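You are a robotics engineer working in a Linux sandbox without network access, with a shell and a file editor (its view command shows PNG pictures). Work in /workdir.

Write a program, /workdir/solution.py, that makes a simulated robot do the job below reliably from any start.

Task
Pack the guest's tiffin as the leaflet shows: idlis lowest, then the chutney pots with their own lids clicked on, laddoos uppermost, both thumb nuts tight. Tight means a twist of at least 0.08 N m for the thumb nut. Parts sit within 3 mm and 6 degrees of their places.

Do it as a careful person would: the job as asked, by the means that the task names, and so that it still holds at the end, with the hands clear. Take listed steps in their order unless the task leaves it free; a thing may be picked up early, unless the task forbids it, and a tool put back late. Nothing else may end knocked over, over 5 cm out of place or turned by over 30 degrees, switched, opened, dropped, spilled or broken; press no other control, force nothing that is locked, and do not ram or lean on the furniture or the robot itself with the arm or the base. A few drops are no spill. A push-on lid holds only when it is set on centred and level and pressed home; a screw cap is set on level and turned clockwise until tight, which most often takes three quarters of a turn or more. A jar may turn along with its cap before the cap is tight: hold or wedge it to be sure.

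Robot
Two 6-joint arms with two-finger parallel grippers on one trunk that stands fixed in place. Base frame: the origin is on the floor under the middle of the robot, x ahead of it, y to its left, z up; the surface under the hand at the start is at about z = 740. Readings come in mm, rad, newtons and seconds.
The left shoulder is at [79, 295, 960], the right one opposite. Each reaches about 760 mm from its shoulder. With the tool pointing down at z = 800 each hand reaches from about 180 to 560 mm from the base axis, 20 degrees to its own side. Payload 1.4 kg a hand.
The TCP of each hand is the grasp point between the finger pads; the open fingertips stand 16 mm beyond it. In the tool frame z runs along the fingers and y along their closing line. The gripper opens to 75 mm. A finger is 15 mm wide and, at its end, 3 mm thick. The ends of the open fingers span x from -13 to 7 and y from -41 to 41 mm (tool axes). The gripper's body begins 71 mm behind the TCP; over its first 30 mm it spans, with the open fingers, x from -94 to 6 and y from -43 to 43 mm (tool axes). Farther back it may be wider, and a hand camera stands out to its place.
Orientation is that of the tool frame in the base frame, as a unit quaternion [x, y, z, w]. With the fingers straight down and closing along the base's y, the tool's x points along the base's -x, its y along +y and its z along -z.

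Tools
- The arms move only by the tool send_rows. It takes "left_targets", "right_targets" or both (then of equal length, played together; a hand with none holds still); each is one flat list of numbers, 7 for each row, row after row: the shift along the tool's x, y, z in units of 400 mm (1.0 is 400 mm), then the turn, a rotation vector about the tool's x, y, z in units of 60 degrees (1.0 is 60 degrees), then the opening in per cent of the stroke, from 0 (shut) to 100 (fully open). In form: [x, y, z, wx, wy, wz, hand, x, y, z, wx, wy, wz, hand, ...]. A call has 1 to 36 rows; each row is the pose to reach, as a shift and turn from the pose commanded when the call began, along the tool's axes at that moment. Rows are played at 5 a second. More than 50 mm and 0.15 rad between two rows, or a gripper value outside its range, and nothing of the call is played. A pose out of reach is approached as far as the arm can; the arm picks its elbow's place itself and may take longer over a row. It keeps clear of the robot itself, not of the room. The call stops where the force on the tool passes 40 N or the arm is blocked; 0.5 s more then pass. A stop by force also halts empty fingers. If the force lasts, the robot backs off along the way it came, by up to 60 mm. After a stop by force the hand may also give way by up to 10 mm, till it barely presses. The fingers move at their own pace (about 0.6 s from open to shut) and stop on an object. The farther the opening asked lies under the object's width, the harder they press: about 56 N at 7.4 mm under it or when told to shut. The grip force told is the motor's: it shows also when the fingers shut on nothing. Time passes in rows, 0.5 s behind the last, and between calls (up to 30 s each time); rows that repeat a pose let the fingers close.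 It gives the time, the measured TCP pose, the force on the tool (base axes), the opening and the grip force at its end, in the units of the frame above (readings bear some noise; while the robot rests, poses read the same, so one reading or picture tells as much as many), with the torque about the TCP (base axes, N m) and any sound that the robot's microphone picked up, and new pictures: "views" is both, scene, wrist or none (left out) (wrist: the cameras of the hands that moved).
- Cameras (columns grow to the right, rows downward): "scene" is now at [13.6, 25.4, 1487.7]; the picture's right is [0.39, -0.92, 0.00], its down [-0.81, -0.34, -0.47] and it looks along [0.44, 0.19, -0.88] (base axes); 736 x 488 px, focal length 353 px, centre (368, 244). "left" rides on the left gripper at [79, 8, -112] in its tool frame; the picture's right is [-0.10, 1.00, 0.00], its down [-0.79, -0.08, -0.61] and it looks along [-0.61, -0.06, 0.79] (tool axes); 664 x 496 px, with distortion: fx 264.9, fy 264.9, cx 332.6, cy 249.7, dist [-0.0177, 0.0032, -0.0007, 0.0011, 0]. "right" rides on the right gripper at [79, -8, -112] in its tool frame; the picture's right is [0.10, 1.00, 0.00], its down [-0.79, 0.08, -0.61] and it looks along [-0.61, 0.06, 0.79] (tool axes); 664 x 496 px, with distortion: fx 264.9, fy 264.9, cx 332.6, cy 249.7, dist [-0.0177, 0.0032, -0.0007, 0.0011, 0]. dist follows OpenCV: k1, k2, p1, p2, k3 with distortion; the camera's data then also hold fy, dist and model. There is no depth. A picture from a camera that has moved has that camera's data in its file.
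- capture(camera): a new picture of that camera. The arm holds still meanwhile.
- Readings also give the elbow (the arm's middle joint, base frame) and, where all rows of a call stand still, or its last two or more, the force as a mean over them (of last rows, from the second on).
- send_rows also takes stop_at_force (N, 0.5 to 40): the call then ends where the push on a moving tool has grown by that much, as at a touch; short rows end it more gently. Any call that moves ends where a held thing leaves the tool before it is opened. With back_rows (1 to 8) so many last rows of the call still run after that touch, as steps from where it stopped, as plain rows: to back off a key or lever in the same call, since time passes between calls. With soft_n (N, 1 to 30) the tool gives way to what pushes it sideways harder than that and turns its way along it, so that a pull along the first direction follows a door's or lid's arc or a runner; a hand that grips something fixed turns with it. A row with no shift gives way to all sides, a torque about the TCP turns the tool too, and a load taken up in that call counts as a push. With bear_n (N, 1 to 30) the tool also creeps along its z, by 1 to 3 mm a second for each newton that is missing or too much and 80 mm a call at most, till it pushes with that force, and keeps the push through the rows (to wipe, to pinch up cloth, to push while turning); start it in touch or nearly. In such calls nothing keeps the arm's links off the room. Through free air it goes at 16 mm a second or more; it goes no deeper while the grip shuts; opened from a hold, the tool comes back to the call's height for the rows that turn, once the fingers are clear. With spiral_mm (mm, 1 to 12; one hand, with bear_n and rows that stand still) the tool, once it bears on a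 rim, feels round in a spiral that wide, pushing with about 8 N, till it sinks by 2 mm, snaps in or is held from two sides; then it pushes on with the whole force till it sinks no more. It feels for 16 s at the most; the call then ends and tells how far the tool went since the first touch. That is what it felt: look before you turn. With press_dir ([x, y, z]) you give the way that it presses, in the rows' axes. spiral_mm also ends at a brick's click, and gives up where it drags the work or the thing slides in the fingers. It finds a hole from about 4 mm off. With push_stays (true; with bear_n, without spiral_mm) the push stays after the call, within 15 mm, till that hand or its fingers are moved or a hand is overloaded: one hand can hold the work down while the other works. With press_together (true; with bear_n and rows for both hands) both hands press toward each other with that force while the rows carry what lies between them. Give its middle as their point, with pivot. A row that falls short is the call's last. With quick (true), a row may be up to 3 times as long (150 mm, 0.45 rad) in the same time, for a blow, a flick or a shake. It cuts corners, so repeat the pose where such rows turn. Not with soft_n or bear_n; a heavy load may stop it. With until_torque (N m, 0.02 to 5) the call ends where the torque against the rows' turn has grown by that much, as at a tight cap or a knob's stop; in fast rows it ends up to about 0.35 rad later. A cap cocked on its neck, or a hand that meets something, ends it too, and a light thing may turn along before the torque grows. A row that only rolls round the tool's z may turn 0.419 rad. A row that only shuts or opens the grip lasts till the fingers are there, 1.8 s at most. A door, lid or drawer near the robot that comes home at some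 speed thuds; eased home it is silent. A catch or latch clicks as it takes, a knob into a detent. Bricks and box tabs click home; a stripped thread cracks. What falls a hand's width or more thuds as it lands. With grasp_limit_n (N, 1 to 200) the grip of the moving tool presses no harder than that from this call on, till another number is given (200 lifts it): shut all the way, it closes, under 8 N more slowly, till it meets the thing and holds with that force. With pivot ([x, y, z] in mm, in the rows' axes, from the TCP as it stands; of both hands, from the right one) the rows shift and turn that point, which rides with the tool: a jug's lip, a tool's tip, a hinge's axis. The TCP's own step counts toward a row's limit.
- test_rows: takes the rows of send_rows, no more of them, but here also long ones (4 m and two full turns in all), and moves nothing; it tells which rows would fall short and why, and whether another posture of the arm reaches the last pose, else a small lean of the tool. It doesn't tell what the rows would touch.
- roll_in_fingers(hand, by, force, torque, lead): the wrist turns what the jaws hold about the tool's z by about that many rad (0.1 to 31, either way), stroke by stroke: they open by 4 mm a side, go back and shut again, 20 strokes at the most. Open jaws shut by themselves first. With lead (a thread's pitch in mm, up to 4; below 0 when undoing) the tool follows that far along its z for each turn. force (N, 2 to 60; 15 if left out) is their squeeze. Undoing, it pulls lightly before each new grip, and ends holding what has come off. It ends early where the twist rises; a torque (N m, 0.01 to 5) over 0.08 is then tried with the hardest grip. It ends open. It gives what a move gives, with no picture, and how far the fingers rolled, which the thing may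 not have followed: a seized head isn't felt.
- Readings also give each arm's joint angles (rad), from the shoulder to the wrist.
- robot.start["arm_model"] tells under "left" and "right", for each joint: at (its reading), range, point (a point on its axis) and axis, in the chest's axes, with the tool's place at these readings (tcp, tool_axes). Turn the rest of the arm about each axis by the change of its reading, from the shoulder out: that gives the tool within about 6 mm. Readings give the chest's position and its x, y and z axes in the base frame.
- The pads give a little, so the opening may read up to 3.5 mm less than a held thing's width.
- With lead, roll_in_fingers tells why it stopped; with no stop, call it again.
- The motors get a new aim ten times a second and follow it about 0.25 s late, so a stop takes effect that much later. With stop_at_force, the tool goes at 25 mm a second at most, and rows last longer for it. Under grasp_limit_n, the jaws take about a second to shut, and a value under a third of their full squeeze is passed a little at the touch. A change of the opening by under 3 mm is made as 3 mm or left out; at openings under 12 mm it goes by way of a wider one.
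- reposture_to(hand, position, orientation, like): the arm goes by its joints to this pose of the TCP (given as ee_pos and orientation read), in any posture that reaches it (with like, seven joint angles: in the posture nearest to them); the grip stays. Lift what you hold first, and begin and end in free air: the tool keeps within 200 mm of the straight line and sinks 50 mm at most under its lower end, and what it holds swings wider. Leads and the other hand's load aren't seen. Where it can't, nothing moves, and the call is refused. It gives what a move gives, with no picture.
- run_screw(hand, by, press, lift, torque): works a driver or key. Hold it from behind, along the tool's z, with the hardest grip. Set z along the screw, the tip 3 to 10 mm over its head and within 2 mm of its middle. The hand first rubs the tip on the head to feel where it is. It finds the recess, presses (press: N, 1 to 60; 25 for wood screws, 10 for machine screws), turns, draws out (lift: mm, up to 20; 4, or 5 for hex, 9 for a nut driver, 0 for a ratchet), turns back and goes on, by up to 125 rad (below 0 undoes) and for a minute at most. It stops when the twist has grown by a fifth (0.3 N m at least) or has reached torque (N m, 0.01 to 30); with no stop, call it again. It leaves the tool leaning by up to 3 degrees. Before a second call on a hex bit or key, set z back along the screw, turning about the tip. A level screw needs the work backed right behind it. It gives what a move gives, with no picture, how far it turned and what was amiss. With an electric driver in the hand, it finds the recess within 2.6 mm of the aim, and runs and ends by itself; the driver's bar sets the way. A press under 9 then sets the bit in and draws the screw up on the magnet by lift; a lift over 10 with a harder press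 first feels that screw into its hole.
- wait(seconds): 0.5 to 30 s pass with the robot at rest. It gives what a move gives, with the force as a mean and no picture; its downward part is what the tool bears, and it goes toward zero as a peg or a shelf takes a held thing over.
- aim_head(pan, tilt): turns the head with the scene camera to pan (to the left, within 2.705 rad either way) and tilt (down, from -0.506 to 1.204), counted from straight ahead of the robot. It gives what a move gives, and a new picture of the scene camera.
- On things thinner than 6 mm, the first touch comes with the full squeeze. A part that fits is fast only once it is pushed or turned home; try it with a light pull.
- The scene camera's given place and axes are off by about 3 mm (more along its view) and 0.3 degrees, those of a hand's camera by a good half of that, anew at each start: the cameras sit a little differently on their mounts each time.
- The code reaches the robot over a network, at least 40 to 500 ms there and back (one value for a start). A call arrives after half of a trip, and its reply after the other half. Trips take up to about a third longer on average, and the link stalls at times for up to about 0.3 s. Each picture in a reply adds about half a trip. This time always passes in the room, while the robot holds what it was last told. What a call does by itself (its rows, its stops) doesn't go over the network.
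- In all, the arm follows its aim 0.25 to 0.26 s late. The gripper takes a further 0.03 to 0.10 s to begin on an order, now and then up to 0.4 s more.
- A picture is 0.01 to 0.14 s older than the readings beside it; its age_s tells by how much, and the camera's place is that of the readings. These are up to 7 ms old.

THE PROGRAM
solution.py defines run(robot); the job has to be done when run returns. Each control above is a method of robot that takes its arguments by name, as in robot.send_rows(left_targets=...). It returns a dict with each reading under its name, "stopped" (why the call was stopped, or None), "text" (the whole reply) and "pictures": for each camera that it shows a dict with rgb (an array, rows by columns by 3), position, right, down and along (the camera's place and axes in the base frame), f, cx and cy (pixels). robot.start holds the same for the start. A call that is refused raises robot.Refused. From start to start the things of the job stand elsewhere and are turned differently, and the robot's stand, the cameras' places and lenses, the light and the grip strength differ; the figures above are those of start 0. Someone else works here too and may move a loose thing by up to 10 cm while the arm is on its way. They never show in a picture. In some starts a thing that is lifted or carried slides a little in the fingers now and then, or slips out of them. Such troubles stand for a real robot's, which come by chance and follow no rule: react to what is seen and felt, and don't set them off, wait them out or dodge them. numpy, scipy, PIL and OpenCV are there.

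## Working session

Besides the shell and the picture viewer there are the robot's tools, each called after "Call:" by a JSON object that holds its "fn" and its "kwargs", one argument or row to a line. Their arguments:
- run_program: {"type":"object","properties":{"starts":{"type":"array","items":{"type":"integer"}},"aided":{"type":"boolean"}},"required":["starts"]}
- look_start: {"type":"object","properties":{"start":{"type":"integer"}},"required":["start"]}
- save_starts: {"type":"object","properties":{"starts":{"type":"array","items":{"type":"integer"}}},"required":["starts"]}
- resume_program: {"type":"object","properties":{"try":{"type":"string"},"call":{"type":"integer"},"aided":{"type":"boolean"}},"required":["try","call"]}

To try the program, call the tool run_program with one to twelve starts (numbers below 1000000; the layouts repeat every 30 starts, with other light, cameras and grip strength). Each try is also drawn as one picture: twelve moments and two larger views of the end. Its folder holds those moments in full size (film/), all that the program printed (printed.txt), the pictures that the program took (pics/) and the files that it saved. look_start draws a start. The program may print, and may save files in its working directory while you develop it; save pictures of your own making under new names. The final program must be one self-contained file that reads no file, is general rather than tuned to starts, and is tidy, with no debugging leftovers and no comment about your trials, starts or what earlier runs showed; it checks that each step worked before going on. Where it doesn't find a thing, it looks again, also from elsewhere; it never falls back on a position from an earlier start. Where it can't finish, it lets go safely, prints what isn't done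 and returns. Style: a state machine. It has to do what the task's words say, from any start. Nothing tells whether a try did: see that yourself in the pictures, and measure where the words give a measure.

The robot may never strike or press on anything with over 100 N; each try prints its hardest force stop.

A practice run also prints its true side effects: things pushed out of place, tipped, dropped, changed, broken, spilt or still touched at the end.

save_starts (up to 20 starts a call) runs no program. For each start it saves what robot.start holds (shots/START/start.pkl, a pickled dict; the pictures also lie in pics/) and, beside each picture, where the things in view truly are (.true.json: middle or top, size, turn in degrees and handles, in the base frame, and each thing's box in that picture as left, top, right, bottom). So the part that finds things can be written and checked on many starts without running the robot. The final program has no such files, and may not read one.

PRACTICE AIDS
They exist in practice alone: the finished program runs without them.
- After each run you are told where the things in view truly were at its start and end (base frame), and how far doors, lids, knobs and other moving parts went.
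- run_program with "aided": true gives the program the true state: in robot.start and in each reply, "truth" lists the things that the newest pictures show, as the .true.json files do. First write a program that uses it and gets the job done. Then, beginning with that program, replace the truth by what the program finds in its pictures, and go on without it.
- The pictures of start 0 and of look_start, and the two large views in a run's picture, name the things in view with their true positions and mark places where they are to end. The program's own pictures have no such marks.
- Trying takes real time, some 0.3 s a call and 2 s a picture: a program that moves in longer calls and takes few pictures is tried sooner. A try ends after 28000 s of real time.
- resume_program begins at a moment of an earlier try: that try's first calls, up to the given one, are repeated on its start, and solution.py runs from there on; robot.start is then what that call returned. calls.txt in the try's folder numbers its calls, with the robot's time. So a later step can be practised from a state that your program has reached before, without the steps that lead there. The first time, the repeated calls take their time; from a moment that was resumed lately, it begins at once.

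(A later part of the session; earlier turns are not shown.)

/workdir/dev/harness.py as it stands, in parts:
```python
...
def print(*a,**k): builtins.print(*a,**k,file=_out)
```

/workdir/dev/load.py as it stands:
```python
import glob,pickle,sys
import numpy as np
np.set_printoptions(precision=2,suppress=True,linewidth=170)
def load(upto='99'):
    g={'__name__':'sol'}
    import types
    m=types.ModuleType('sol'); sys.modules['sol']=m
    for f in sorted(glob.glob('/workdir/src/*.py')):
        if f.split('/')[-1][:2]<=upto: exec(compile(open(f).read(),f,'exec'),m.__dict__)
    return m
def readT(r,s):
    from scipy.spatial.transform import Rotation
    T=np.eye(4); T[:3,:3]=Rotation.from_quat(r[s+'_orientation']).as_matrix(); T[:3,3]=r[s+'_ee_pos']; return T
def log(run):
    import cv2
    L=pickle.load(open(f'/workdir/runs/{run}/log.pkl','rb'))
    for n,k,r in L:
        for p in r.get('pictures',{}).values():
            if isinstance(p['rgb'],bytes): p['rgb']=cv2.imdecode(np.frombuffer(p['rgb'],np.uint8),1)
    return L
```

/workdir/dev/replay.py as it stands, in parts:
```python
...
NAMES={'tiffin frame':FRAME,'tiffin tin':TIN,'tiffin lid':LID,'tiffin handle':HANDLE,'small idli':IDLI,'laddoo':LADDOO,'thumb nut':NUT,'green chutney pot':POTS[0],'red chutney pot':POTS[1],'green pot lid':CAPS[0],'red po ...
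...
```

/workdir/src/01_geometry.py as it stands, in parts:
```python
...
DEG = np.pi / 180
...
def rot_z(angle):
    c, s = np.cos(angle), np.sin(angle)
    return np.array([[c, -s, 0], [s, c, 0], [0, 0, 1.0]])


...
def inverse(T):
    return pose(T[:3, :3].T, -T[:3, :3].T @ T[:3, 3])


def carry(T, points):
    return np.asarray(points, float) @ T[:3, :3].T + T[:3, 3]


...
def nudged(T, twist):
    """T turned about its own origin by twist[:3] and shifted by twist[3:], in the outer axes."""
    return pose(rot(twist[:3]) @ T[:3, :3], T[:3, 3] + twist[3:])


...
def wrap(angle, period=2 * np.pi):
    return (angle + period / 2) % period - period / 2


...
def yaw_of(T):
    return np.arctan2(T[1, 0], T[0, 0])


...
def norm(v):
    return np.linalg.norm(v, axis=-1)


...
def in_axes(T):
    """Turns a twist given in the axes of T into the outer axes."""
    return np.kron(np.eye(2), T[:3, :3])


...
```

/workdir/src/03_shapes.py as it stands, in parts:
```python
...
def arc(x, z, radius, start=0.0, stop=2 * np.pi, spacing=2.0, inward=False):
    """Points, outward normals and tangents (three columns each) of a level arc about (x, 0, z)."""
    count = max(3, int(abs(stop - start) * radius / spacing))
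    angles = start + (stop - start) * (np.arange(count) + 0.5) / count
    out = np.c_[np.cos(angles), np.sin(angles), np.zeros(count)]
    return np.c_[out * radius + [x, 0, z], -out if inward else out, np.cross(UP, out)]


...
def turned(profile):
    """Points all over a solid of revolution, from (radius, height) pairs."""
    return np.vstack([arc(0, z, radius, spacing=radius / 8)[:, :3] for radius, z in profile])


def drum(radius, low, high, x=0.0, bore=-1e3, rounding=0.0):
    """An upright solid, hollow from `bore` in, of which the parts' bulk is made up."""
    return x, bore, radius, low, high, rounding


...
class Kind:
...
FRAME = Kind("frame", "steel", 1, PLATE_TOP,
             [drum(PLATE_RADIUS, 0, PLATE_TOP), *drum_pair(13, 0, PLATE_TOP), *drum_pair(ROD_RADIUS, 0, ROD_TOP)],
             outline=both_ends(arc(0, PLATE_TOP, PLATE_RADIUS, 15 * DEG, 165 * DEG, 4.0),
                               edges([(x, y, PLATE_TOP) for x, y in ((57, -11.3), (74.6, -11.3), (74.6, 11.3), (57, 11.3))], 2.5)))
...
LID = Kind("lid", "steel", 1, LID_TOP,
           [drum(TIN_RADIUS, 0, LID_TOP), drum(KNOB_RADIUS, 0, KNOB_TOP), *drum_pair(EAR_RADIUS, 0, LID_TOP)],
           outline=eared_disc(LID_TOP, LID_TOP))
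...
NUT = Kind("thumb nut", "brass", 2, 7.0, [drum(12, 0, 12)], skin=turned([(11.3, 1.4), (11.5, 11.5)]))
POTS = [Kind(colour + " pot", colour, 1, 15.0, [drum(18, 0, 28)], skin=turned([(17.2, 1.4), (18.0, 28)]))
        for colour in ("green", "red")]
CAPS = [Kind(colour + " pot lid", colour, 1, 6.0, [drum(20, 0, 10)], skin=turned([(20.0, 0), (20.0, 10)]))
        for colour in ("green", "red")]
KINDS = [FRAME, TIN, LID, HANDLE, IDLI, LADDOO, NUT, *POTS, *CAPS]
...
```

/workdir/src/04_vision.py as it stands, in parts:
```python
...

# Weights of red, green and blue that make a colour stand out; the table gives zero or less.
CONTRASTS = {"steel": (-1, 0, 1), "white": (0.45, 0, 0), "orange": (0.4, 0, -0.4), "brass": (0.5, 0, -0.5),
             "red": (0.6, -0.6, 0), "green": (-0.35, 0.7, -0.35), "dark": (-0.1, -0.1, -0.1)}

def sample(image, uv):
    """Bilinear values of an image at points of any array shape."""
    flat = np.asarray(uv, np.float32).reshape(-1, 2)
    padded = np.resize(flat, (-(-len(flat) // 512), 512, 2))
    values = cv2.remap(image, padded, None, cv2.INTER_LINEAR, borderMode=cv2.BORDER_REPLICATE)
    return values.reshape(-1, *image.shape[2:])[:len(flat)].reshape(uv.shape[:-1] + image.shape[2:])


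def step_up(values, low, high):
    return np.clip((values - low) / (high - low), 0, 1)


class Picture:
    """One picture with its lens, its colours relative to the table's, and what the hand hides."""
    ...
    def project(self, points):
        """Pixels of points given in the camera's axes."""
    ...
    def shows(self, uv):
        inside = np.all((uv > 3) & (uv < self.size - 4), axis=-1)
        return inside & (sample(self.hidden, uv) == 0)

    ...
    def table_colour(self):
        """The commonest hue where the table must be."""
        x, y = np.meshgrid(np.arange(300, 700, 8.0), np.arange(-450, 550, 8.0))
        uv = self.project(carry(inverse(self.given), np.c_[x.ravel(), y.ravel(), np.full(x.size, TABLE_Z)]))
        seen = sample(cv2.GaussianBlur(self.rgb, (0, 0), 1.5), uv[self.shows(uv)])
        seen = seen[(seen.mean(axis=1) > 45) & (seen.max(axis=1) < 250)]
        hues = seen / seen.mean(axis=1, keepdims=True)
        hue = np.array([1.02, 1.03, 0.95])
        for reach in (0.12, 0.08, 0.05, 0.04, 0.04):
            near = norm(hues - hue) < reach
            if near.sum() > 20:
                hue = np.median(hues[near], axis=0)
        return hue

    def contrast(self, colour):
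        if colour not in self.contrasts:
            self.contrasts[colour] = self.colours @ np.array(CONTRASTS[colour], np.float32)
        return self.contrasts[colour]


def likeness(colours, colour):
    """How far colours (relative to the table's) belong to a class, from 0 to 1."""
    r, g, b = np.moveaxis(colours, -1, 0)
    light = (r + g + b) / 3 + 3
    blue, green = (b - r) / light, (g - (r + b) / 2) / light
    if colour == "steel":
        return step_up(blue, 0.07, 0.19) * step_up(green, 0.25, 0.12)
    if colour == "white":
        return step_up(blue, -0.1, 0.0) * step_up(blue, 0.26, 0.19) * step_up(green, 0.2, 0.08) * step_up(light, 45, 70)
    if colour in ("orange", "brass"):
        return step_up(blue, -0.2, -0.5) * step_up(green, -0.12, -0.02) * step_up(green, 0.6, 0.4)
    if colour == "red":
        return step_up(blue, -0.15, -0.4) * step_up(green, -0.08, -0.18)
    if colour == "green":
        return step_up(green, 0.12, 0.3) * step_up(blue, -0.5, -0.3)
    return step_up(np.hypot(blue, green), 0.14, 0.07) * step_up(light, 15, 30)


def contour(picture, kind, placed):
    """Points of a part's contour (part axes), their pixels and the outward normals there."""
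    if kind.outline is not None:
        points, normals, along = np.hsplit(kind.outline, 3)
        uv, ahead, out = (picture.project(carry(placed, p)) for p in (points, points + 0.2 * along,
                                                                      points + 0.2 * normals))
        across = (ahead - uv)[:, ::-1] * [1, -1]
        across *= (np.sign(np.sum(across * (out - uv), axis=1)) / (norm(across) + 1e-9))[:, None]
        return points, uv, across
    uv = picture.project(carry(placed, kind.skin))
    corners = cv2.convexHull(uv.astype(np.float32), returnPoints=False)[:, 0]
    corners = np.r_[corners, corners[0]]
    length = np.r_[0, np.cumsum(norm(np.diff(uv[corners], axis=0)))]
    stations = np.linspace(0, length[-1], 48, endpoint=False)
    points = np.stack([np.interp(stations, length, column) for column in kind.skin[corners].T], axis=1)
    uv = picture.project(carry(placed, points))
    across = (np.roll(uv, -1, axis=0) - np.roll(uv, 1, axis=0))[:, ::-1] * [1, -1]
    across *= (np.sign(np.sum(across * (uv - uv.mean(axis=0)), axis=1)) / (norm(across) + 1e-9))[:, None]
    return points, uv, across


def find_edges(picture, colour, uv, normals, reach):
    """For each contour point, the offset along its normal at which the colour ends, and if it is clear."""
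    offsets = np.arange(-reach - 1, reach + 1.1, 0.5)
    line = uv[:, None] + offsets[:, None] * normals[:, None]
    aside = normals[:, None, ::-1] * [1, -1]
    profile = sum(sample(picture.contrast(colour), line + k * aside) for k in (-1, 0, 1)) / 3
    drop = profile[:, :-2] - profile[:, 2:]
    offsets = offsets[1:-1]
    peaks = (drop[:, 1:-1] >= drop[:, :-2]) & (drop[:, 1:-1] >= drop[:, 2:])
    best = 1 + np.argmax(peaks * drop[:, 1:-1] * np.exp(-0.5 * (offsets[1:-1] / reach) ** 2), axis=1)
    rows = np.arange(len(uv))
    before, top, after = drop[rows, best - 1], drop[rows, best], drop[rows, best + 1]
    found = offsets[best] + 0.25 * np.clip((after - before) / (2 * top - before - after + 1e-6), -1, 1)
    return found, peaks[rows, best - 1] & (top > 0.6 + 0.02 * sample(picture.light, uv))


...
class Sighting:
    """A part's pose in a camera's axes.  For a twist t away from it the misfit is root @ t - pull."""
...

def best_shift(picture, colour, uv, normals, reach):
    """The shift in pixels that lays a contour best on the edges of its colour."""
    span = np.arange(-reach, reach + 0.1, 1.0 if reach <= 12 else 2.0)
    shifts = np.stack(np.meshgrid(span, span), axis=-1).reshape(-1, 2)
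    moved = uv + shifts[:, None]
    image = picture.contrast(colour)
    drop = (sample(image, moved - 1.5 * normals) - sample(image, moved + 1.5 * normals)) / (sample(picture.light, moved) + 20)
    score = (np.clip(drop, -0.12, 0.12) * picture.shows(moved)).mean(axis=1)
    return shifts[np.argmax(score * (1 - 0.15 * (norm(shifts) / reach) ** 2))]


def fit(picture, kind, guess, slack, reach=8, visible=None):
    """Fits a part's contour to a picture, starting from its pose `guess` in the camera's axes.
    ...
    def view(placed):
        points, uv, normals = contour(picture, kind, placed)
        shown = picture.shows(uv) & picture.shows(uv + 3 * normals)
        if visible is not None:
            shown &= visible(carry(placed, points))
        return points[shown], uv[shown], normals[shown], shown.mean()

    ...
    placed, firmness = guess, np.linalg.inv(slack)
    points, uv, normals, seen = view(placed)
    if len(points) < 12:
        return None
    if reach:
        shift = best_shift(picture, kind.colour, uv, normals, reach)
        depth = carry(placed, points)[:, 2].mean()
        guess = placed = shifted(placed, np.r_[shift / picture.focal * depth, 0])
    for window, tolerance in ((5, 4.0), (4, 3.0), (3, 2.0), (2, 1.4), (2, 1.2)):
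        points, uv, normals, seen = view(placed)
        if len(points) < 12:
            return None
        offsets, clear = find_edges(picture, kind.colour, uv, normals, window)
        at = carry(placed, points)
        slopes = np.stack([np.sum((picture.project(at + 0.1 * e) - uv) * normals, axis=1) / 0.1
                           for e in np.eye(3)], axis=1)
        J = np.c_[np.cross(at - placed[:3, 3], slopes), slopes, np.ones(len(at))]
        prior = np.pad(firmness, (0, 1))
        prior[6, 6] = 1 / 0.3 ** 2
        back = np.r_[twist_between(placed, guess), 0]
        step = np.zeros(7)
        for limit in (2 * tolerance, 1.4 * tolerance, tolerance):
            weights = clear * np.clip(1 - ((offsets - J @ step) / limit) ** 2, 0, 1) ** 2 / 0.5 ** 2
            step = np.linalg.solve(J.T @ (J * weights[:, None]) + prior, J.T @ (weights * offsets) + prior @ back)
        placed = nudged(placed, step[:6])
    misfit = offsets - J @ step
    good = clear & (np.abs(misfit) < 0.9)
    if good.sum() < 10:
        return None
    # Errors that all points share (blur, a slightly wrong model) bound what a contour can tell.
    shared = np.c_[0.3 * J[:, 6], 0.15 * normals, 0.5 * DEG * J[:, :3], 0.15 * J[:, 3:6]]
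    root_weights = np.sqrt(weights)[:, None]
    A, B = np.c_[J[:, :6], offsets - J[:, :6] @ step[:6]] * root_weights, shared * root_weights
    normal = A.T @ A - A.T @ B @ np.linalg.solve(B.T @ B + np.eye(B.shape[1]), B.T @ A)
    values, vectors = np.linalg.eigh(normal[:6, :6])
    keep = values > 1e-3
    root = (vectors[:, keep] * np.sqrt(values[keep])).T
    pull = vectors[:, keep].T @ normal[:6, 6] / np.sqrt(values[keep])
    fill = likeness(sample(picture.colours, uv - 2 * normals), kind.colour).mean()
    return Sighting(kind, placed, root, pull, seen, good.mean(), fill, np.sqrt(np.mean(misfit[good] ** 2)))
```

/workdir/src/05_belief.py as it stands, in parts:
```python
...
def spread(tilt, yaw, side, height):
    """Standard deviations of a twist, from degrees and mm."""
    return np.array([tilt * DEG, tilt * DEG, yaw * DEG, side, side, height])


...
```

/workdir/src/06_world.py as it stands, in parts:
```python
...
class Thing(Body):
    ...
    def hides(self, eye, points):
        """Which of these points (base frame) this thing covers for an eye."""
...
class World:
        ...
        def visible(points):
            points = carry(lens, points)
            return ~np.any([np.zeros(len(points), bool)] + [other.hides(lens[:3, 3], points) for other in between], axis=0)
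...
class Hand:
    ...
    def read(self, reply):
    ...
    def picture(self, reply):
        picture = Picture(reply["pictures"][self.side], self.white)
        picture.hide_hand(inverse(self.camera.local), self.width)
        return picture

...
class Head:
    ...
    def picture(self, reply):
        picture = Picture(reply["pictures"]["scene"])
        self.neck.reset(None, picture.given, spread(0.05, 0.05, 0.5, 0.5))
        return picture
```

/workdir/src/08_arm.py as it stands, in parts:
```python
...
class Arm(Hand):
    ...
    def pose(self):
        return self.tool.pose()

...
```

```bash
cd /workdir && python3 - <<'EOF'
import re
s=open('src/03_shapes.py').read()
s=s.replace('''POTS = [Kind(colour + " pot", colour, 1, 15.0, [drum(18, 0, 28)], skin=turned([(17.2, 1.4), (18.0, 28)]))
        for colour in ("green", "red")]
CAPS = [Kind(colour + " pot lid", colour, 1, 6.0, [drum(20, 0, 10)], skin=turned([(20.0, 0), (20.0, 10)]))
        for colour in ("green", "red")]''','''POTS = [Kind(name, colour, 1, 15.0, [drum(18, 0, 28)], skin=turned([(17.2, 1.4), (18.0, 28)]))
        for name, colour in (("green pot", "olive"), ("red pot", "salmon"))]
CAPS = [Kind(colour + " pot lid", colour, 1, 6.0, [drum(20, 0, 10)], skin=turned([(20.0, 0), (20.0, 10)]))
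        for colour in ("green", "red")]''')
open('src/03_shapes.py','w').write(s)

s=open('src/04_vision.py').read()
a=s.index('# Weights of red'); b=s.index('def sample')
s=s[:a]+'''# For each colour: its blueness and greenness relative to the table, how far these may be off,
# and the weights of red, green and blue that make it stand out from the table.
COLOURS = {"table": ((0.0, 0.0), 0.06, None), "tray": ((0.2, 0.57), 0.17, None),
           "steel": ((0.29, -0.03), 0.11, (-1, 0, 1)), "white": ((0.14, -0.02), 0.07, (0.45, 0, 0)),
           "orange": ((-1.02, 0.13), 0.2, (0.4, 0, -0.4)), "brass": ((-0.6, 0.17), 0.17, (0.5, 0, -0.5)),
           "salmon": ((-0.68, -0.26), 0.15, (0.6, -0.6, 0)), "red": ((-0.93, -0.55), 0.17, (0.6, -0.6, 0)),
           "olive": ((-0.03, 0.43), 0.13, (-0.35, 0.7, -0.35)), "green": ((0.3, 0.62), 0.15, (-0.35, 0.7, -0.35)),
           "dark": (None, None, (-0.1, -0.1, -0.1))}


'''+s[b:]
s=s.replace('''        """The commonest hue where the table must be."""''','''        """The commonest colour where the table must be, scaled so that the table's light is 100."""''')
s=s.replace('''        hue = np.array([1.02, 1.03, 0.95])
''','''        hue, light = np.array([1.02, 1.03, 0.95]), 100.0
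''').replace('''                hue = np.median(hues[near], axis=0)
        return hue''','''                hue, light = np.median(hues[near], axis=0), np.median(seen[near].mean(axis=1))
        return hue * light / 100''')
s=s.replace("np.array(CONTRASTS[colour], np.float32)","np.array(COLOURS[colour][2], np.float32)")
a=s.index('def likeness'); b=s.index('def contour')
s=s[:a]+'''def likeness(colours, colour):
    """How far colours (relative to the table's) belong to a class, from 0 to 1."""
    r, g, b = np.moveaxis(colours, -1, 0)
    light = (r + g + b) / 3 + 3
    if colour == "dark":
        return step_up(light, 62, 48) * step_up(b - r, -6, 0)
    (blue, green), tolerance, _ = COLOURS[colour]
    off = np.hypot((b - r) / light - blue, (g - (r + b) / 2) / light - green)
    return step_up(off, 2 * tolerance, tolerance) * step_up(light, *((40, 60) if colour in ("steel", "white") else (8, 20)))


'''+s[b:]
a=s.index('def best_shift'); b=s.index('def fit')
s=s[:a]+'''def in_view(picture, kind, placed, visible):
    """The part of a contour that a picture shows, and what share that is."""
    points, uv, normals = contour(picture, kind, placed)
    shown = picture.shows(uv) & picture.shows(uv + 3 * normals)
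    if visible is not None:
        shown &= visible(carry(placed, points))
    return points[shown], uv[shown], normals[shown], shown.mean()


def seek(picture, contours, origin, slack, tries=300):
    """The twist about `origin`, of covariance `slack`, that lays contours best on the edges of their colours.

    Each contour is a colour, points in the camera's axes and their normals in the picture.
    """
    chance = np.random.default_rng(0)
    firmness, middle, scatter = np.linalg.inv(slack), np.zeros(6), slack
    for count in (3 * tries, tries, tries, tries, tries):
        twists = np.vstack([middle, chance.multivariate_normal(middle, scatter, count, method="eigh")])
        turns = Rotation.from_rotvec(twists[:, :3]).as_matrix().transpose(0, 2, 1)
        drops = []
        for colour, points, normals in contours:
            uv = picture.project((points - origin) @ turns + origin + twists[:, None, 3:])
            span = np.clip(0.3 * norm(uv.std(axis=0)).mean(), 1.5, 5.0) * normals
            drop = sample(picture.contrast(colour), uv - span) - sample(picture.contrast(colour), uv + span)
            drops.append(np.clip(drop / (sample(picture.light, uv) + 20), -0.12, 0.12) * picture.shows(uv))
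        score = np.hstack(drops).mean(axis=1) / 0.12 - 0.006 * np.sum(twists @ firmness * twists, axis=1)
        best = twists[np.argsort(-score)[:12]]
        middle, scatter = best[0], (best - best[0]).T @ (best - best[0]) / 12 + 0.1 * scatter
    return middle


'''+s[b:]
a=s.index('def fit'); b=s.index('    for window, tolerance in')
s=s[:a]+'''def fit(picture, kind, guess, slack, visible=None):
    """Fits a part's contour to a picture, starting from its pose `guess` in the camera's axes.

    slack is the covariance of that guess as a twist; visible tells which points nothing hides.
    """
    if guess[2, 3] < 40:
        return None
    points, uv, normals, seen = in_view(picture, kind, guess, visible)
    if len(points) < 12:
        return None
    some = slice(None, None, 1 + len(points) // 50)
    start = seek(picture, [(kind.colour, carry(guess, points[some]), normals[some])], guess[:3, 3], slack, 150)
    placed, firmness = nudged(guess, start), np.linalg.inv(slack)
'''+s[b:]
s=s.replace("in ((5, 4.0), (4, 3.0), (3, 2.0), (2, 1.4), (2, 1.2)):\n        points, uv, normals, seen = view(placed)","in ((4, 3.0), (3, 2.0), (2, 1.4), (2, 1.2)):\n        points, uv, normals, seen = in_view(picture, kind, placed, visible)")
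s=s.replace('''    return Sighting(kind, placed, root, pull, seen, good.mean(), fill, np.sqrt(np.mean(misfit[good] ** 2)))
''','''    return Sighting(kind, placed, root, pull, seen, good.mean(), fill, np.sqrt(np.mean(misfit[good] ** 2)))


# The table's plan, in square cells.
CELL = 2.5
PLAN = np.dstack(np.meshgrid(np.arange(140, 860, CELL), np.arange(-600, 820, CELL), indexing="ij"))


def cells(xy):
    """Column and row in the plan."""
    return (xy - PLAN[0, 0])[..., ::-1] / CELL


def plan_view(picture, lens, z):
    """The picture's colours laid out on a level plane, and where that is in view."""
    uv = picture.project(carry(inverse(lens), np.dstack([PLAN, np.full(PLAN.shape[:2], z)])))
    return sample(picture.colours, uv), picture.shows(uv)


def square(size):
    return np.ones((2 * int(size / CELL / 2) + 1,) * 2, np.uint8)


def footprint(kind, placed, xy, margin=0.0):
    """Which of these places a part covers, seen from above."""
    return np.any([norm(xy - carry(placed, [x, 0, 0])[:2]) < radius + margin for x, _, radius, *_ in kind.drums], axis=0)


@functools.cache
def stencil(kind, yaw):
    """Weighs the inside of a part's edge against its surroundings."""
    span = CELL * np.arange(-int(kind.radius / CELL) - 7, int(kind.radius / CELL) + 8)
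    xy, placed = np.dstack(np.meshgrid(span, span, indexing="ij")), pose(rot_z(yaw), np.zeros(3))
    inner, outer = (footprint(kind, placed, xy, high) & ~footprint(kind, placed, xy, low)
                    for low, high in ((-12, -1.5), (4, 11)))
    return (inner / inner.sum() - outer / outer.sum()).astype(np.float32)


def candidates(picture, lens, kind):
    """Poses on the table at which a picture looks like a kind of part, best first."""
    colours, shown = plan_view(picture, lens, kind.floor + kind.face)
    like = np.where(shown, likeness(colours, kind.colour), 0.25).astype(np.float32)
    yaws = np.arange(0, 180, 10) * DEG if kind.skin is None else [0.0]
    scores = np.array([cv2.filter2D(like, -1, stencil(kind, yaw)) for yaw in yaws])
    best = scores.max(axis=0) * shown
    for _ in range(kind.count + 5):
        at = np.unravel_index(np.argmax(best), best.shape)
        if best[at] < 0.35:
            return
        yield pose(rot_z(yaws[np.argmax(scores[:, at[0], at[1]])]), [*PLAN[at], kind.floor])
        best[norm(PLAN - PLAN[at]) < 15 + kind.radius] = 0
''')
open('src/04_vision.py','w').write(s)
EOF
cat > dev/det1.py <<'EOF'
import sys,json,time; sys.path.insert(0,'/workdir/dev')
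from load import *; import load as LD; sol=LD.load('06'); from sol import *
from replay import NAMES, truths
import collections
def cases():
    for run in ('009_start0','009_start2','009_start7','009_start14','009_start21','009_start28'):
        L=log(run)
        for i in (3,4): yield f'{run}:{i}',Picture(L[i][2]['pictures']['scene']),L[0][2]['truth']+L[3][2]['truth']
    for s in range(0,30,2):
        st=pickle.load(open(f'shots/{s}/start.pkl','rb')); yield s,Picture(st['pictures']['scene']),json.load(open(glob.glob(f'shots/{s}/pics/*scene*.true.json')[0]))['things']
R=collections.defaultdict(list)
t0=time.time(); n=0
for tag,p,T in cases():
    n+=1
    for k in KINDS:
        for P in candidates(p,p.given,k):
            ax=in_axes(inverse(p.given)); s=fit(p,k,inverse(p.given)@P,ax@np.diag(spread(.3,8,5,3)**2)@ax.T)
            if not s: continue
            Q=p.given@s.placed
            near=[t for t in T if norm(np.array(t['centre'][:2])-Q[:2,3])<45 and t['name'] in NAMES]
            t=min(near,key=lambda t:norm(np.array(t['centre'][:2])-Q[:2,3])) if near else None
            R[k.name,t['name'] if t else '-'].append((s.support,s.seen,s.fill,s.scatter,*Q[:2,3],abs(wrap(yaw_of(Q)-t['yaw']*DEG,np.pi))/DEG if t and k.skin is None else 0))
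print((time.time()-t0)/n)
for k,v in sorted(R.items()):
    v=np.array(v); print('%-16s %-18s'%k,'%3d'%len(v),*(np.percentile(v[:,j],[0,10,50,90,100]) for j in (0,2)),np.percentile(v[:,6],[50,90,100]).round())
EOF
python3 dev/det1.py
```

```text
2.9210265389195196
frame            -                   45 [0.11 0.14 0.24 0.3  0.41] [0.52 0.69 0.91 1.   1.  ] [0. 0. 0.]
frame            tiffin frame        27 [0.79 0.88 0.97 1.   1.  ] [0.76 0.91 0.99 1.   1.  ] [0. 1. 2.]
frame            tiffin lid          22 [0.52 0.57 0.99 1.   1.  ] [0.54 0.94 0.96 0.98 0.99] [0. 1. 2.]
frame            tiffin tin          68 [0.3  0.52 0.72 0.79 0.83] [0.42 0.64 0.87 0.93 0.98] [ 3.  7. 86.]
green pot        green chutney pot   27 [0.69 0.91 1.   1.   1.  ] [0.59 0.62 0.88 0.98 1.  ] [0. 0. 0.]
green pot lid    -                   37 [0.48 0.53 1.   1.   1.  ] [0.62 0.95 1.   1.   1.  ] [0. 0. 0.]
green pot lid    laddoo              39 [0.33 0.38 0.42 0.48 0.56] [0.58 0.92 0.98 1.   1.  ] [0. 0. 0.]
green pot lid    small idli          86 [0.31 0.38 0.48 0.59 0.65] [0.69 0.91 0.98 1.   1.  ] [0. 0. 0.]
handle           -                  106 [0.15 0.22 0.37 0.54 0.64] [0.49 0.83 0.97 1.   1.  ] [0. 0. 0.]
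handle           tiffin frame         8 [0.32 0.34 0.38 0.43 0.48] [0.83 0.87 0.98 0.99 1.  ] [ 0.  7. 11.]
handle           tiffin handle       27 [0.57 0.79 0.84 0.93 1.  ] [0.55 0.77 0.9  0.99 1.  ] [0. 0. 0.]
handle           tiffin lid           3 [0.21 0.21 0.22 0.29 0.3 ] [0.49 0.51 0.56 0.58 0.59] [29. 34. 35.]
handle           tiffin tin          18 [0.2  0.26 0.32 0.42 0.5 ] [0.52 0.57 0.79 0.98 0.99] [15. 33. 36.]
idli             -                   87 [0.21 0.22 0.35 0.52 0.67] [0.   0.38 0.59 1.   1.  ] [0. 0. 0.]
idli             small idli          79 [0.75 0.94 1.   1.   1.  ] [0.78 1.   1.   1.   1.  ] [0. 0. 0.]
idli             tiffin handle        1 [0.21 0.21 0.21 0.21 0.21] [0.66 0.66 0.66 0.66 0.66] [0. 0. 0.]
idli             tiffin tin          13 [0.21 0.25 0.31 0.35 0.38] [0.34 0.42 0.54 0.61 0.64] [0. 0. 0.]
laddoo           -                   23 [0.46 0.59 0.77 0.85 0.94] [0.27 0.31 0.6  0.68 0.71] [0. 0. 0.]
laddoo           laddoo             105 [0.83 1.   1.   1.   1.  ] [0.88 1.   1.   1.   1.  ] [0. 0. 0.]
lid              -                   43 [0.08 0.12 0.22 0.29 0.34] [0.49 0.61 0.86 1.   1.  ] [0. 0. 0.]
lid              tiffin frame        27 [0.66 0.75 0.84 0.89 0.91] [0.79 0.91 0.99 1.   1.  ] [0. 1. 2.]
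lid              tiffin lid          22 [0.46 0.49 0.84 0.89 0.94] [0.53 0.93 0.95 0.98 0.99] [0. 1. 1.]
lid              tiffin tin          68 [0.38 0.44 0.64 0.76 0.82] [0.4  0.72 0.86 0.95 0.98] [ 4.  6. 86.]
red pot          -                    6 [0.67 0.68 0.78 0.93 0.96] [0.5  0.5  0.61 0.76 0.79] [0. 0. 0.]
red pot          red chutney pot     27 [0.73 0.89 1.   1.   1.  ] [0.31 0.58 0.76 0.93 0.97] [0. 0. 0.]
red pot lid      -                   24 [1. 1. 1. 1. 1.] [0.29 0.56 1.   1.   1.  ] [0. 0. 0.]
red pot lid      red chutney pot      5 [0.5  0.57 0.73 0.78 0.79] [0.27 0.29 0.32 0.34 0.35] [0. 0. 0.]
thumb nut        -                   77 [0.29 0.43 0.6  1.   1.  ] [0.01 0.32 0.57 1.   1.  ] [0. 0. 0.]
thumb nut        laddoo              10 [0.56 0.96 1.   1.   1.  ] [0.   0.   0.   0.06 0.62] [0. 0. 0.]
thumb nut        thumb nut           32 [1. 1. 1. 1. 1.] [0.94 0.99 1.   1.   1.  ] [0. 0. 0.]
tin              -                   76 [0.1  0.15 0.23 0.32 0.62] [0.48 0.7  0.93 1.   1.  ] [0. 0. 0.]
tin              tiffin frame        27 [0.6  0.62 0.67 0.73 0.75] [0.74 0.84 0.93 0.96 0.98] [1. 2. 3.]
tin              tiffin lid          20 [0.33 0.39 0.62 0.65 0.66] [0.54 0.75 0.8  0.89 0.91] [4. 7. 8.]
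tin              tiffin tin          68 [0.38 0.66 0.88 1.   1.  ] [0.48 0.72 0.97 1.   1.  ] [ 0.  1. 87.]
```

```bash
cd /workdir && python3 - <<'EOF'
s=open('src/04_vision.py').read()
a=s.index('def contour'); b=s.index('def find_edges')
s=s[:a]+'''def silhouette(picture, skin, placed):
    """Points of a convex body's edge as seen (part axes), their pixels and the outward normals there."""
    uv = picture.project(carry(placed, skin))
    corners = cv2.convexHull(uv.astype(np.float32), returnPoints=False)[:, 0]
    corners = np.r_[corners, corners[0]]
    length = np.r_[0, np.cumsum(norm(np.diff(uv[corners], axis=0)))]
    stations = np.linspace(0, length[-1], 48, endpoint=False)
    points = np.stack([np.interp(stations, length, column) for column in skin[corners].T], axis=1)
    uv = picture.project(carry(placed, points))
    across = (np.roll(uv, -1, axis=0) - np.roll(uv, 1, axis=0))[:, ::-1] * [1, -1]
    across *= (np.sign(np.sum(across * (uv - uv.mean(axis=0)), axis=1)) / (norm(across) + 1e-9))[:, None]
    return points, uv, across


def contour(picture, kind, placed):
    """The same for any part: a flat one is known by the outline of its top face."""
    if kind.outline is None:
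        return silhouette(picture, kind.skin, placed)
    points, normals, along = np.hsplit(kind.outline, 3)
    uv, ahead, out = (picture.project(carry(placed, p)) for p in (points, points + 0.2 * along, points + 0.2 * normals))
    across = (ahead - uv)[:, ::-1] * [1, -1]
    across *= (np.sign(np.sum(across * (out - uv), axis=1)) / (norm(across) + 1e-9))[:, None]
    return points, uv, across


'''+s[b:]
s=s.replace('''        best[norm(PLAN - PLAN[at]) < 15 + kind.radius] = 0
''','''        cv2.circle(best, (int(at[1]), int(at[0])), int((15 + kind.radius) / CELL), 0, -1)


def lies_free(picture, kind, placed):
    """How far a part at this pose has table or tray all round it, from 0 to 1."""
    _, uv, normals = silhouette(picture, kind.skin if kind.outline is None else kind.outline[:, :3], placed)
    ring = uv + (2 + 5 * picture.focal[0] / placed[2, 3]) * normals
    around = sample(picture.colours, ring)
    ground = np.max([likeness(around, "table"), likeness(around, "tray"), 0.7 * likeness(around, "dark")], axis=0)
    return np.where(picture.shows(ring), ground * (1 - likeness(around, kind.colour)), 0.6).mean()


def merit(picture, sighting):
    """How sure it is, from 0 to 1, that a sighting shows a loose part of its kind."""
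    kind, placed = sighting.kind, sighting.placed
    sure = sighting.support * step_up(sighting.fill, 0.1, 0.6) * step_up(lies_free(picture, kind, placed), 0.35, 0.7)
    if kind in (FRAME, LID):
        points = np.vstack([arc(0, kind.face + 2, radius, spacing=radius / 2)[:, :3] for radius in (4, 40)])
        middle, rest = np.split(sample(picture.light, picture.project(carry(placed, points))), 2)
        knob = step_up(np.median(middle) / (np.median(rest) + 1), 0.9, 0.7)
        sure *= min(1.0, 1.15 * knob) if kind is LID else 1 - knob
    return sure * step_up(sighting.seen, 0.45, 0.8)
''')
open('src/04_vision.py','w').write(s)

s=open('dev/det1.py').read()
s=s.replace("ax=in_axes(inverse(p.given)); s=fit","if lies_free(p,k,inverse(p.given)@P)<0.3: continue\n            ax=in_axes(inverse(p.given)); s=fit").replace("(s.support,s.seen,s.fill,","(merit(p,s),s.seen,lies_free(p,k,s.placed),")
s=s.replace("            R[k.name","            if t and NAMES[t['name']] is k and merit(p,s)<0.7 or not t and k not in CAPS+[NUT] and merit(p,s)>0.5: print(tag,k.name,t and t['name'],np.array([merit(p,s),s.support,s.fill,s.seen,lies_free(p,k,s.placed)]),Q[:2,3])\n            R[k.name")
open('dev/det1.py','w').write(s)
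EOF
python3 dev/det1.py
```

```text
009_start0:3 red pot None [0.88 0.88 0.71 1.   1.  ] [229.07  19.98]
009_start0:4 red pot None [0.9  0.9  0.79 1.   1.  ] [229.74  21.88]
009_start2:3 red pot None [0.57 0.69 0.52 1.   0.87] [196.55 -59.54]
009_start2:4 red pot None [0.55 0.69 0.5  1.   0.88] [196.71 -60.45]
009_start7:3 tin None [0.62 0.62 0.81 1.   1.  ] [589.37 532.57]
009_start7:4 tin None [0.62 0.62 0.79 1.   1.  ] [589.42 533.61]
0 red pot None [0.96 0.96 0.73 1.   1.  ] [229.34  20.89]
2 red pot None [0.54 0.67 0.5  1.   0.87] [195.28 -59.46]
2.515941681685271
frame            -                   25 [0.   0.   0.02 0.06 0.16] [0.25 0.29 0.37 0.51 0.57] [0. 0. 0.]
frame            tiffin frame        27 [0.79 0.86 0.97 1.   1.  ] [0.88 0.91 0.99 1.   1.  ] [0. 1. 2.]
frame            tiffin lid          22 [0. 0. 0. 0. 0.] [0.51 0.55 0.98 1.   1.  ] [0. 1. 2.]
frame            tiffin tin          68 [0.   0.48 0.72 0.79 0.83] [0.65 0.88 0.98 1.   1.  ] [ 3.  7. 86.]
green pot        green chutney pot   27 [0.69 0.91 1.   1.   1.  ] [0.84 0.91 1.   1.   1.  ] [0. 0. 0.]
green pot lid    -                   36 [0.   0.15 1.   1.   1.  ] [0.29 0.45 1.   1.   1.  ] [0. 0. 0.]
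green pot lid    laddoo              36 [0.   0.   0.   0.02 0.44] [0.28 0.29 0.32 0.36 0.64] [0. 0. 0.]
green pot lid    small idli          72 [0.   0.   0.   0.33 0.47] [0.25 0.29 0.33 0.54 0.6 ] [0. 0. 0.]
handle           -                   93 [0.   0.   0.04 0.26 0.43] [0.15 0.32 0.39 0.52 0.74] [0. 0. 0.]
handle           tiffin frame         7 [0.   0.   0.03 0.11 0.19] [0.34 0.35 0.37 0.43 0.49] [ 0.  7. 11.]
handle           tiffin handle       27 [0.52 0.79 0.84 0.93 1.  ] [0.75 0.82 0.9  0.99 1.  ] [0. 0. 0.]
handle           tiffin lid           3 [0.15 0.15 0.17 0.22 0.23] [0.61 0.61 0.64 0.68 0.69] [29. 34. 35.]
handle           tiffin tin          18 [0.01 0.02 0.11 0.29 0.3 ] [0.36 0.37 0.51 0.73 0.77] [15. 33. 36.]
idli             -                   58 [0.   0.   0.12 0.21 0.32] [0.16 0.31 0.48 0.64 0.7 ] [0. 0. 0.]
idli             small idli          79 [0.75 0.94 1.   1.   1.  ] [0.83 0.92 0.99 1.   1.  ] [0. 0. 0.]
idli             tiffin handle        1 [0.07 0.07 0.07 0.07 0.07] [0.46 0.46 0.46 0.46 0.46] [0. 0. 0.]
idli             tiffin tin          12 [0.08 0.11 0.17 0.24 0.29] [0.53 0.54 0.59 0.62 0.62] [0. 0. 0.]
laddoo           laddoo             105 [0.83 1.   1.   1.   1.  ] [0.91 1.   1.   1.   1.  ] [0. 0. 0.]
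lid              -                   24 [0.   0.   0.   0.   0.07] [0.26 0.3  0.35 0.49 0.57] [0. 0. 0.]
lid              tiffin frame        27 [0.   0.   0.   0.   0.05] [0.88 0.92 0.98 1.   1.  ] [0. 1. 2.]
lid              tiffin lid          22 [0.22 0.27 0.84 0.89 0.94] [0.51 0.55 0.98 1.   1.  ] [0. 1. 1.]
lid              tiffin tin          68 [0.   0.   0.   0.   0.38] [0.64 0.87 0.96 0.98 1.  ] [ 4.  6. 86.]
red pot          -                    6 [0.54 0.54 0.72 0.93 0.96] [0.87 0.87 0.94 1.   1.  ] [0. 0. 0.]
red pot          red chutney pot     27 [0.31 0.8  1.   1.   1.  ] [0.93 0.96 1.   1.   1.  ] [0. 0. 0.]
red pot lid      -                   24 [0.38 0.74 1.   1.   1.  ] [0.95 1.   1.   1.   1.  ] [0. 0. 0.]
red pot lid      red chutney pot      5 [0.25 0.25 0.31 0.34 0.35] [0.97 0.98 1.   1.   1.  ] [0. 0. 0.]
thumb nut        -                   52 [0.   0.   0.41 1.   1.  ] [0.15 0.33 0.72 1.   1.  ] [0. 0. 0.]
thumb nut        laddoo              10 [0.   0.   0.   0.06 0.56] [0.75 0.96 1.   1.   1.  ] [0. 0. 0.]
thumb nut        thumb nut           32 [1. 1. 1. 1. 1.] [0.87 0.93 1.   1.   1.  ] [0. 0. 0.]
tin              -                   43 [0.   0.   0.03 0.14 0.62] [0.28 0.3  0.39 0.51 1.  ] [0. 0. 0.]
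tin              tiffin frame        27 [0.6  0.62 0.67 0.73 0.75] [0.88 0.91 0.98 1.   1.  ] [1. 2. 3.]
tin              tiffin lid          20 [0.18 0.23 0.62 0.65 0.66] [0.52 0.56 0.96 1.   1.  ] [4. 7. 8.]
tin              tiffin tin          68 [0.29 0.66 0.88 1.   1.  ] [0.66 0.89 1.   1.   1.  ] [ 0.  1. 87.]
```

```bash
cd /workdir && python3 - <<'EOF'
s=open('src/04_vision.py').read()
s=s.replace('''    (blue, green), tolerance, _ = COLOURS[colour]
    off = np.hypot((b - r) / light - blue, (g - (r + b) / 2) / light - green)
    return step_up(off, 2 * tolerance, tolerance) * step_up(light, *((40, 60) if colour in ("steel", "white") else (8, 20)))
''','''    hue, (own, tolerance, _) = ((b - r) + 1j * (g - (r + b) / 2)) / light, COLOURS[colour]
    if abs(own) < 0.4:
        return step_up(np.abs(hue - own), 2 * tolerance, tolerance) * step_up(light, *((40, 60) if own else (8, 20)))
    off = (hue - own) * abs(own) / own      # sheen pales a strong colour more than it shifts it
    return step_up(np.hypot(0.4 * off.real, off.imag), 2 * tolerance, tolerance) * step_up(light, 8, 20)
''')
a=s.index('COLOURS = {'); b=s.index('def sample')
s=s[:a]+'''COLOURS = {"table": (0j, 0.06, None), "tray": (0.2 + 0.57j, 0.13, None), "dark": (None, None, (-0.1, -0.1, -0.1)),
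           "steel": (0.29 - 0.03j, 0.11, (-1, 0, 1)), "white": (0.14 - 0.02j, 0.07, (0.45, 0, 0)),
           "orange": (-1.02 + 0.13j, 0.1, (0.4, 0, -0.4)), "brass": (-0.6 + 0.17j, 0.09, (0.5, 0, -0.5)),
           "salmon": (-0.66 - 0.25j, 0.07, (0.6, -0.6, 0)), "red": (-0.85 - 0.52j, 0.09, (0.6, -0.6, 0)),
           "olive": (-0.03 + 0.43j, 0.09, (-0.35, 0.7, -0.35)), "green": (0.3 + 0.6j, 0.09, (-0.35, 0.7, -0.35))}


'''+s[b:]
s=s.replace("# For each colour: its blueness and greenness relative to the table, how far these may be off,","# For each colour: its hue (blueness + j greenness, relative to the table), how far that may be off,")
s=s.replace("    misfit = offsets - J @ step\n","    misfit = offsets - J[:, :6] @ step[:6] - np.clip(step[6], -0.5, 0.5)\n")
open('src/04_vision.py','w').write(s)
s=open('dev/det1.py').read()
s=s.replace("NAMES[t['name']] is k","NAMES[t['name']].name==k.name").replace("not t and k not in CAPS+[NUT] and merit(p,s)>0.5","not t and (k not in CAPS+[NUT] and merit(p,s)>0.4 or 0.3<merit(p,s)<0.8)")
open('dev/det1.py','w').write(s)
EOF
python3 dev/det1.py | cut -c1-120
```

```text
009_start0:4 thumb nut None [0.43 0.58 0.57 1.   0.62] [ 363.11 -518.87]
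009_start2:3 thumb nut None [0.42 0.56 0.47 1.   0.72] [ 313.63 -466.95]
009_start2:3 red pot red chutney pot [0.63 0.73 0.53 1.   0.94] [ 213.62 -200.39]
009_start2:3 red pot lid None [0.57 0.73 0.49 1.   0.87] [200.62 -61.67]
009_start2:4 thumb nut None [0.53 0.65 0.51 1.   0.72] [ 313.29 -462.94]
009_start2:4 red pot red chutney pot [0.65 0.79 0.51 1.   0.96] [ 216.09 -202.49]
009_start2:4 red pot lid None [0.59 0.73 0.5  1.   0.88] [200.98 -61.61]
009_start7:3 tin None [0.64 0.64 0.81 1.   1.  ] [589.37 532.57]
009_start7:3 thumb nut None [0.43 0.54 0.65 1.   0.62] [ 468.5  -525.93]
009_start7:4 tin None [0.62 0.62 0.79 1.   1.  ] [589.42 533.61]
009_start7:4 thumb nut None [0.48 0.6  0.67 1.   0.63] [ 464.63 -516.93]
009_start14:4 thumb nut None [0.31 0.54 0.6  1.   0.55] [ 415.9  -572.76]
0 tin tiffin tin [0.58 0.59 0.59 1.   0.89] [387.02 550.41]
0 tin tiffin tin [0.65 0.65 0.66 1.   0.9 ] [442.38 366.83]
0 thumb nut None [0.46 0.56 0.59 1.   0.64] [ 362.51 -521.48]
2 lid tiffin lid [0.25 0.46 0.96 1.   0.54] [539.25 606.22]
2 handle None [0.31 0.57 0.97 1.   0.54] [208.82 659.87]
2 thumb nut None [0.52 0.65 0.51 1.   0.7 ] [ 313.1  -463.93]
2 red pot lid None [0.48 0.71 0.44 1.   0.87] [199.48 -61.35]
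4 thumb nut None [0.31 0.54 0.39 1.   0.79] [ 412.96 -556.16]
4 green pot lid None [0.35 0.6  0.97 1.   0.55] [587.45 -24.4 ]
6 thumb nut None [0.46 0.48 0.64 1.   0.68] [ 421.31 -586.93]
6 green pot lid None [0.37 0.62 0.91 1.   0.56] [581.21  -8.21]
8 tin tiffin tin [0.29 0.38 0.48 1.   0.82] [440.9 320.2]
8 idli None [0.32 0.56 0.44 1.   0.64] [418.4  357.99]
8 thumb nut None [0.4  0.52 0.59 1.   0.63] [ 364.97 -517.1 ]
10 tin tiffin tin [0.62 0.62 0.69 1.   0.83] [503.82 356.75]
10 thumb nut None [0.71 0.75 0.57 1.   0.78] [ 423.53 -521.18]
10 green pot lid None [0.34 0.52 0.72 1.   0.58] [ 609.42 -204.23]
12 lid tiffin lid [0.36 0.5  0.97 1.   0.6 ] [620.84 532.39]
12 thumb nut None [0.42 0.58 0.46 1.   0.76] [ 416.61 -565.89]
14 thumb nut None [0.5  0.6  0.51 1.   0.75] [ 415.26 -571.54]
16 tin tiffin tin [0.47 0.48 0.59 1.   0.79] [485.74 355.41]
16 lid tiffin lid [0.42 0.49 0.53 1.   0.84] [639.07 567.07]
16 thumb nut None [0.43 0.56 0.57 1.   0.63] [ 367.07 -523.9 ]
18 tin tiffin tin [0.64 0.64 0.64 1.   0.82] [440.96 360.38]
18 thumb nut None [0.6  0.6  0.65 1.   0.85] [555.63 324.43]
18 thumb nut None [0.49 0.54 0.59 1.   0.67] [ 364.9  -524.66]
20 thumb nut None [0.42 0.62 0.44 1.   0.82] [ 412.17 -561.95]
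22 lid tiffin lid [0.22 0.48 0.98 1.   0.51] [578.51 412.48]
22 idli None [0.31 0.4  0.5  1.   0.69] [597.21 -79.41]
24 tin tiffin tin [0.66 0.66 0.73 1.   0.88] [495.13 415.99]
24 handle None [0.4  0.53 0.89 1.   0.62] [680.88 443.15]
24 handle tiffin handle [0.52 0.57 0.55 1.   0.92] [264.33  95.  ]
24 green pot green chutney pot [0.65 0.69 0.57 1.   0.82] [ 535.84 -249.91]
24 green pot lid None [0.35 0.5  0.77 1.   0.6 ] [483.31  65.42]
26 lid tiffin lid [0.26 0.52 0.94 1.   0.52] [662.96 549.85]
26 thumb nut None [0.45 0.75 0.4  1.   0.91] [ 417.55 -504.68]
26 green pot lid None [0.41 0.62 0.9  1.   0.58] [587.85  13.91]
28 tin tiffin tin [0.44 0.5  0.54 1.   0.87] [517.84 213.69]
2.6623922189076743
frame            -                   25 [0.   0.   0.02 0.06 0.16] [0.25 0.29 0.37 0.51 0.57] [0. 0. 0.]
frame            tiffin frame        27 [0.79 0.86 0.97 1.   1.  ] [0.88 0.91 0.99 1.   1.  ] [0. 1. 2.]
frame            tiffin lid          22 [0. 0. 0. 0. 0.] [0.51 0.55 0.98 1.   1.  ] [0. 1. 2.]
frame            tiffin tin          68 [0.   0.48 0.72 0.79 0.83] [0.65 0.88 0.98 1.   1.  ] [ 3.  7. 86.]
green pot        green chutney pot   27 [0.65 0.91 0.98 1.   1.  ] [0.8  0.85 0.9  0.9  0.91] [0. 0. 0.]
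green pot lid    -                   36 [0.  0.3 1.  1.  1. ] [0.34 0.56 1.   1.   1.  ] [0. 0. 0.]
green pot lid    laddoo              50 [0.   0.   0.01 0.09 0.51] [0.3  0.32 0.36 0.42 0.67] [0. 0. 0.]
green pot lid    small idli          73 [0.   0.   0.05 0.39 0.43] [0.3  0.31 0.38 0.58 0.6 ] [0. 0. 0.]
handle           -                   92 [0.   0.   0.03 0.21 0.4 ] [0.15 0.32 0.39 0.52 0.74] [0. 0. 0.]
handle           tiffin frame         7 [0.   0.   0.03 0.11 0.19] [0.34 0.35 0.37 0.43 0.49] [ 0.  7. 11.]
handle           tiffin handle       27 [0.52 0.79 0.84 0.93 1.  ] [0.75 0.82 0.9  0.99 1.  ] [0. 0. 0.]
handle           tiffin lid           3 [0.15 0.15 0.17 0.22 0.23] [0.61 0.61 0.64 0.68 0.69] [29. 34. 35.]
handle           tiffin tin          18 [0.01 0.02 0.11 0.29 0.3 ] [0.36 0.37 0.51 0.73 0.77] [15. 33. 36.]
idli             -                   58 [0.   0.   0.12 0.21 0.32] [0.16 0.31 0.48 0.64 0.7 ] [0. 0. 0.]
idli             small idli          79 [0.75 0.94 1.   1.   1.  ] [0.93 0.97 1.   1.   1.  ] [0. 0. 0.]
idli             tiffin handle        1 [0.07 0.07 0.07 0.07 0.07] [0.46 0.46 0.46 0.46 0.46] [0. 0. 0.]
idli             tiffin tin          12 [0.08 0.11 0.17 0.24 0.29] [0.53 0.54 0.59 0.62 0.62] [0. 0. 0.]
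laddoo           laddoo             105 [0.83 1.   1.   1.   1.  ] [0.93 1.   1.   1.   1.  ] [0. 0. 0.]
lid              -                   24 [0.   0.   0.   0.   0.07] [0.26 0.3  0.35 0.49 0.57] [0. 0. 0.]
lid              tiffin frame        27 [0.   0.   0.   0.   0.05] [0.88 0.92 0.98 1.   1.  ] [0. 1. 2.]
lid              tiffin lid          22 [0.22 0.27 0.84 0.89 0.94] [0.51 0.55 0.98 1.   1.  ] [0. 1. 1.]
lid              tiffin tin          68 [0.   0.   0.   0.   0.38] [0.64 0.87 0.96 0.98 1.  ] [ 4.  6. 86.]
red pot          red chutney pot     27 [0.63 0.82 1.   1.   1.  ] [0.93 0.96 1.   1.   1.  ] [0. 0. 0.]
red pot lid      -                   27 [0.48 0.84 1.   1.   1.  ] [0.87 0.92 1.   1.   1.  ] [0. 0. 0.]
red pot lid      red chutney pot      1 [0.33 0.33 0.33 0.33 0.33] [1. 1. 1. 1. 1.] [0. 0. 0.]
thumb nut        -                   66 [0.   0.   0.43 1.   1.  ] [0.02 0.34 0.68 1.   1.  ] [0. 0. 0.]
thumb nut        laddoo               1 [0.36 0.36 0.36 0.36 0.36] [0.78 0.78 0.78 0.78 0.78] [0. 0. 0.]
thumb nut        thumb nut           32 [1. 1. 1. 1. 1.] [0.87 0.93 1.   1.   1.  ] [0. 0. 0.]
tin              -                   43 [0.   0.   0.03 0.14 0.64] [0.28 0.3  0.39 0.51 1.  ] [0. 0. 0.]
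tin              tiffin frame        27 [0.6  0.62 0.67 0.73 0.75] [0.88 0.91 0.98 1.   1.  ] [1. 2. 3.]
tin              tiffin lid          20 [0.18 0.24 0.62 0.65 0.67] [0.52 0.56 0.96 1.   1.  ] [4. 7. 8.]
tin              tiffin tin          68 [0.29 0.66 0.88 1.   1.  ] [0.66 0.89 1.   1.   1.  ] [ 0.  1. 87.]
```

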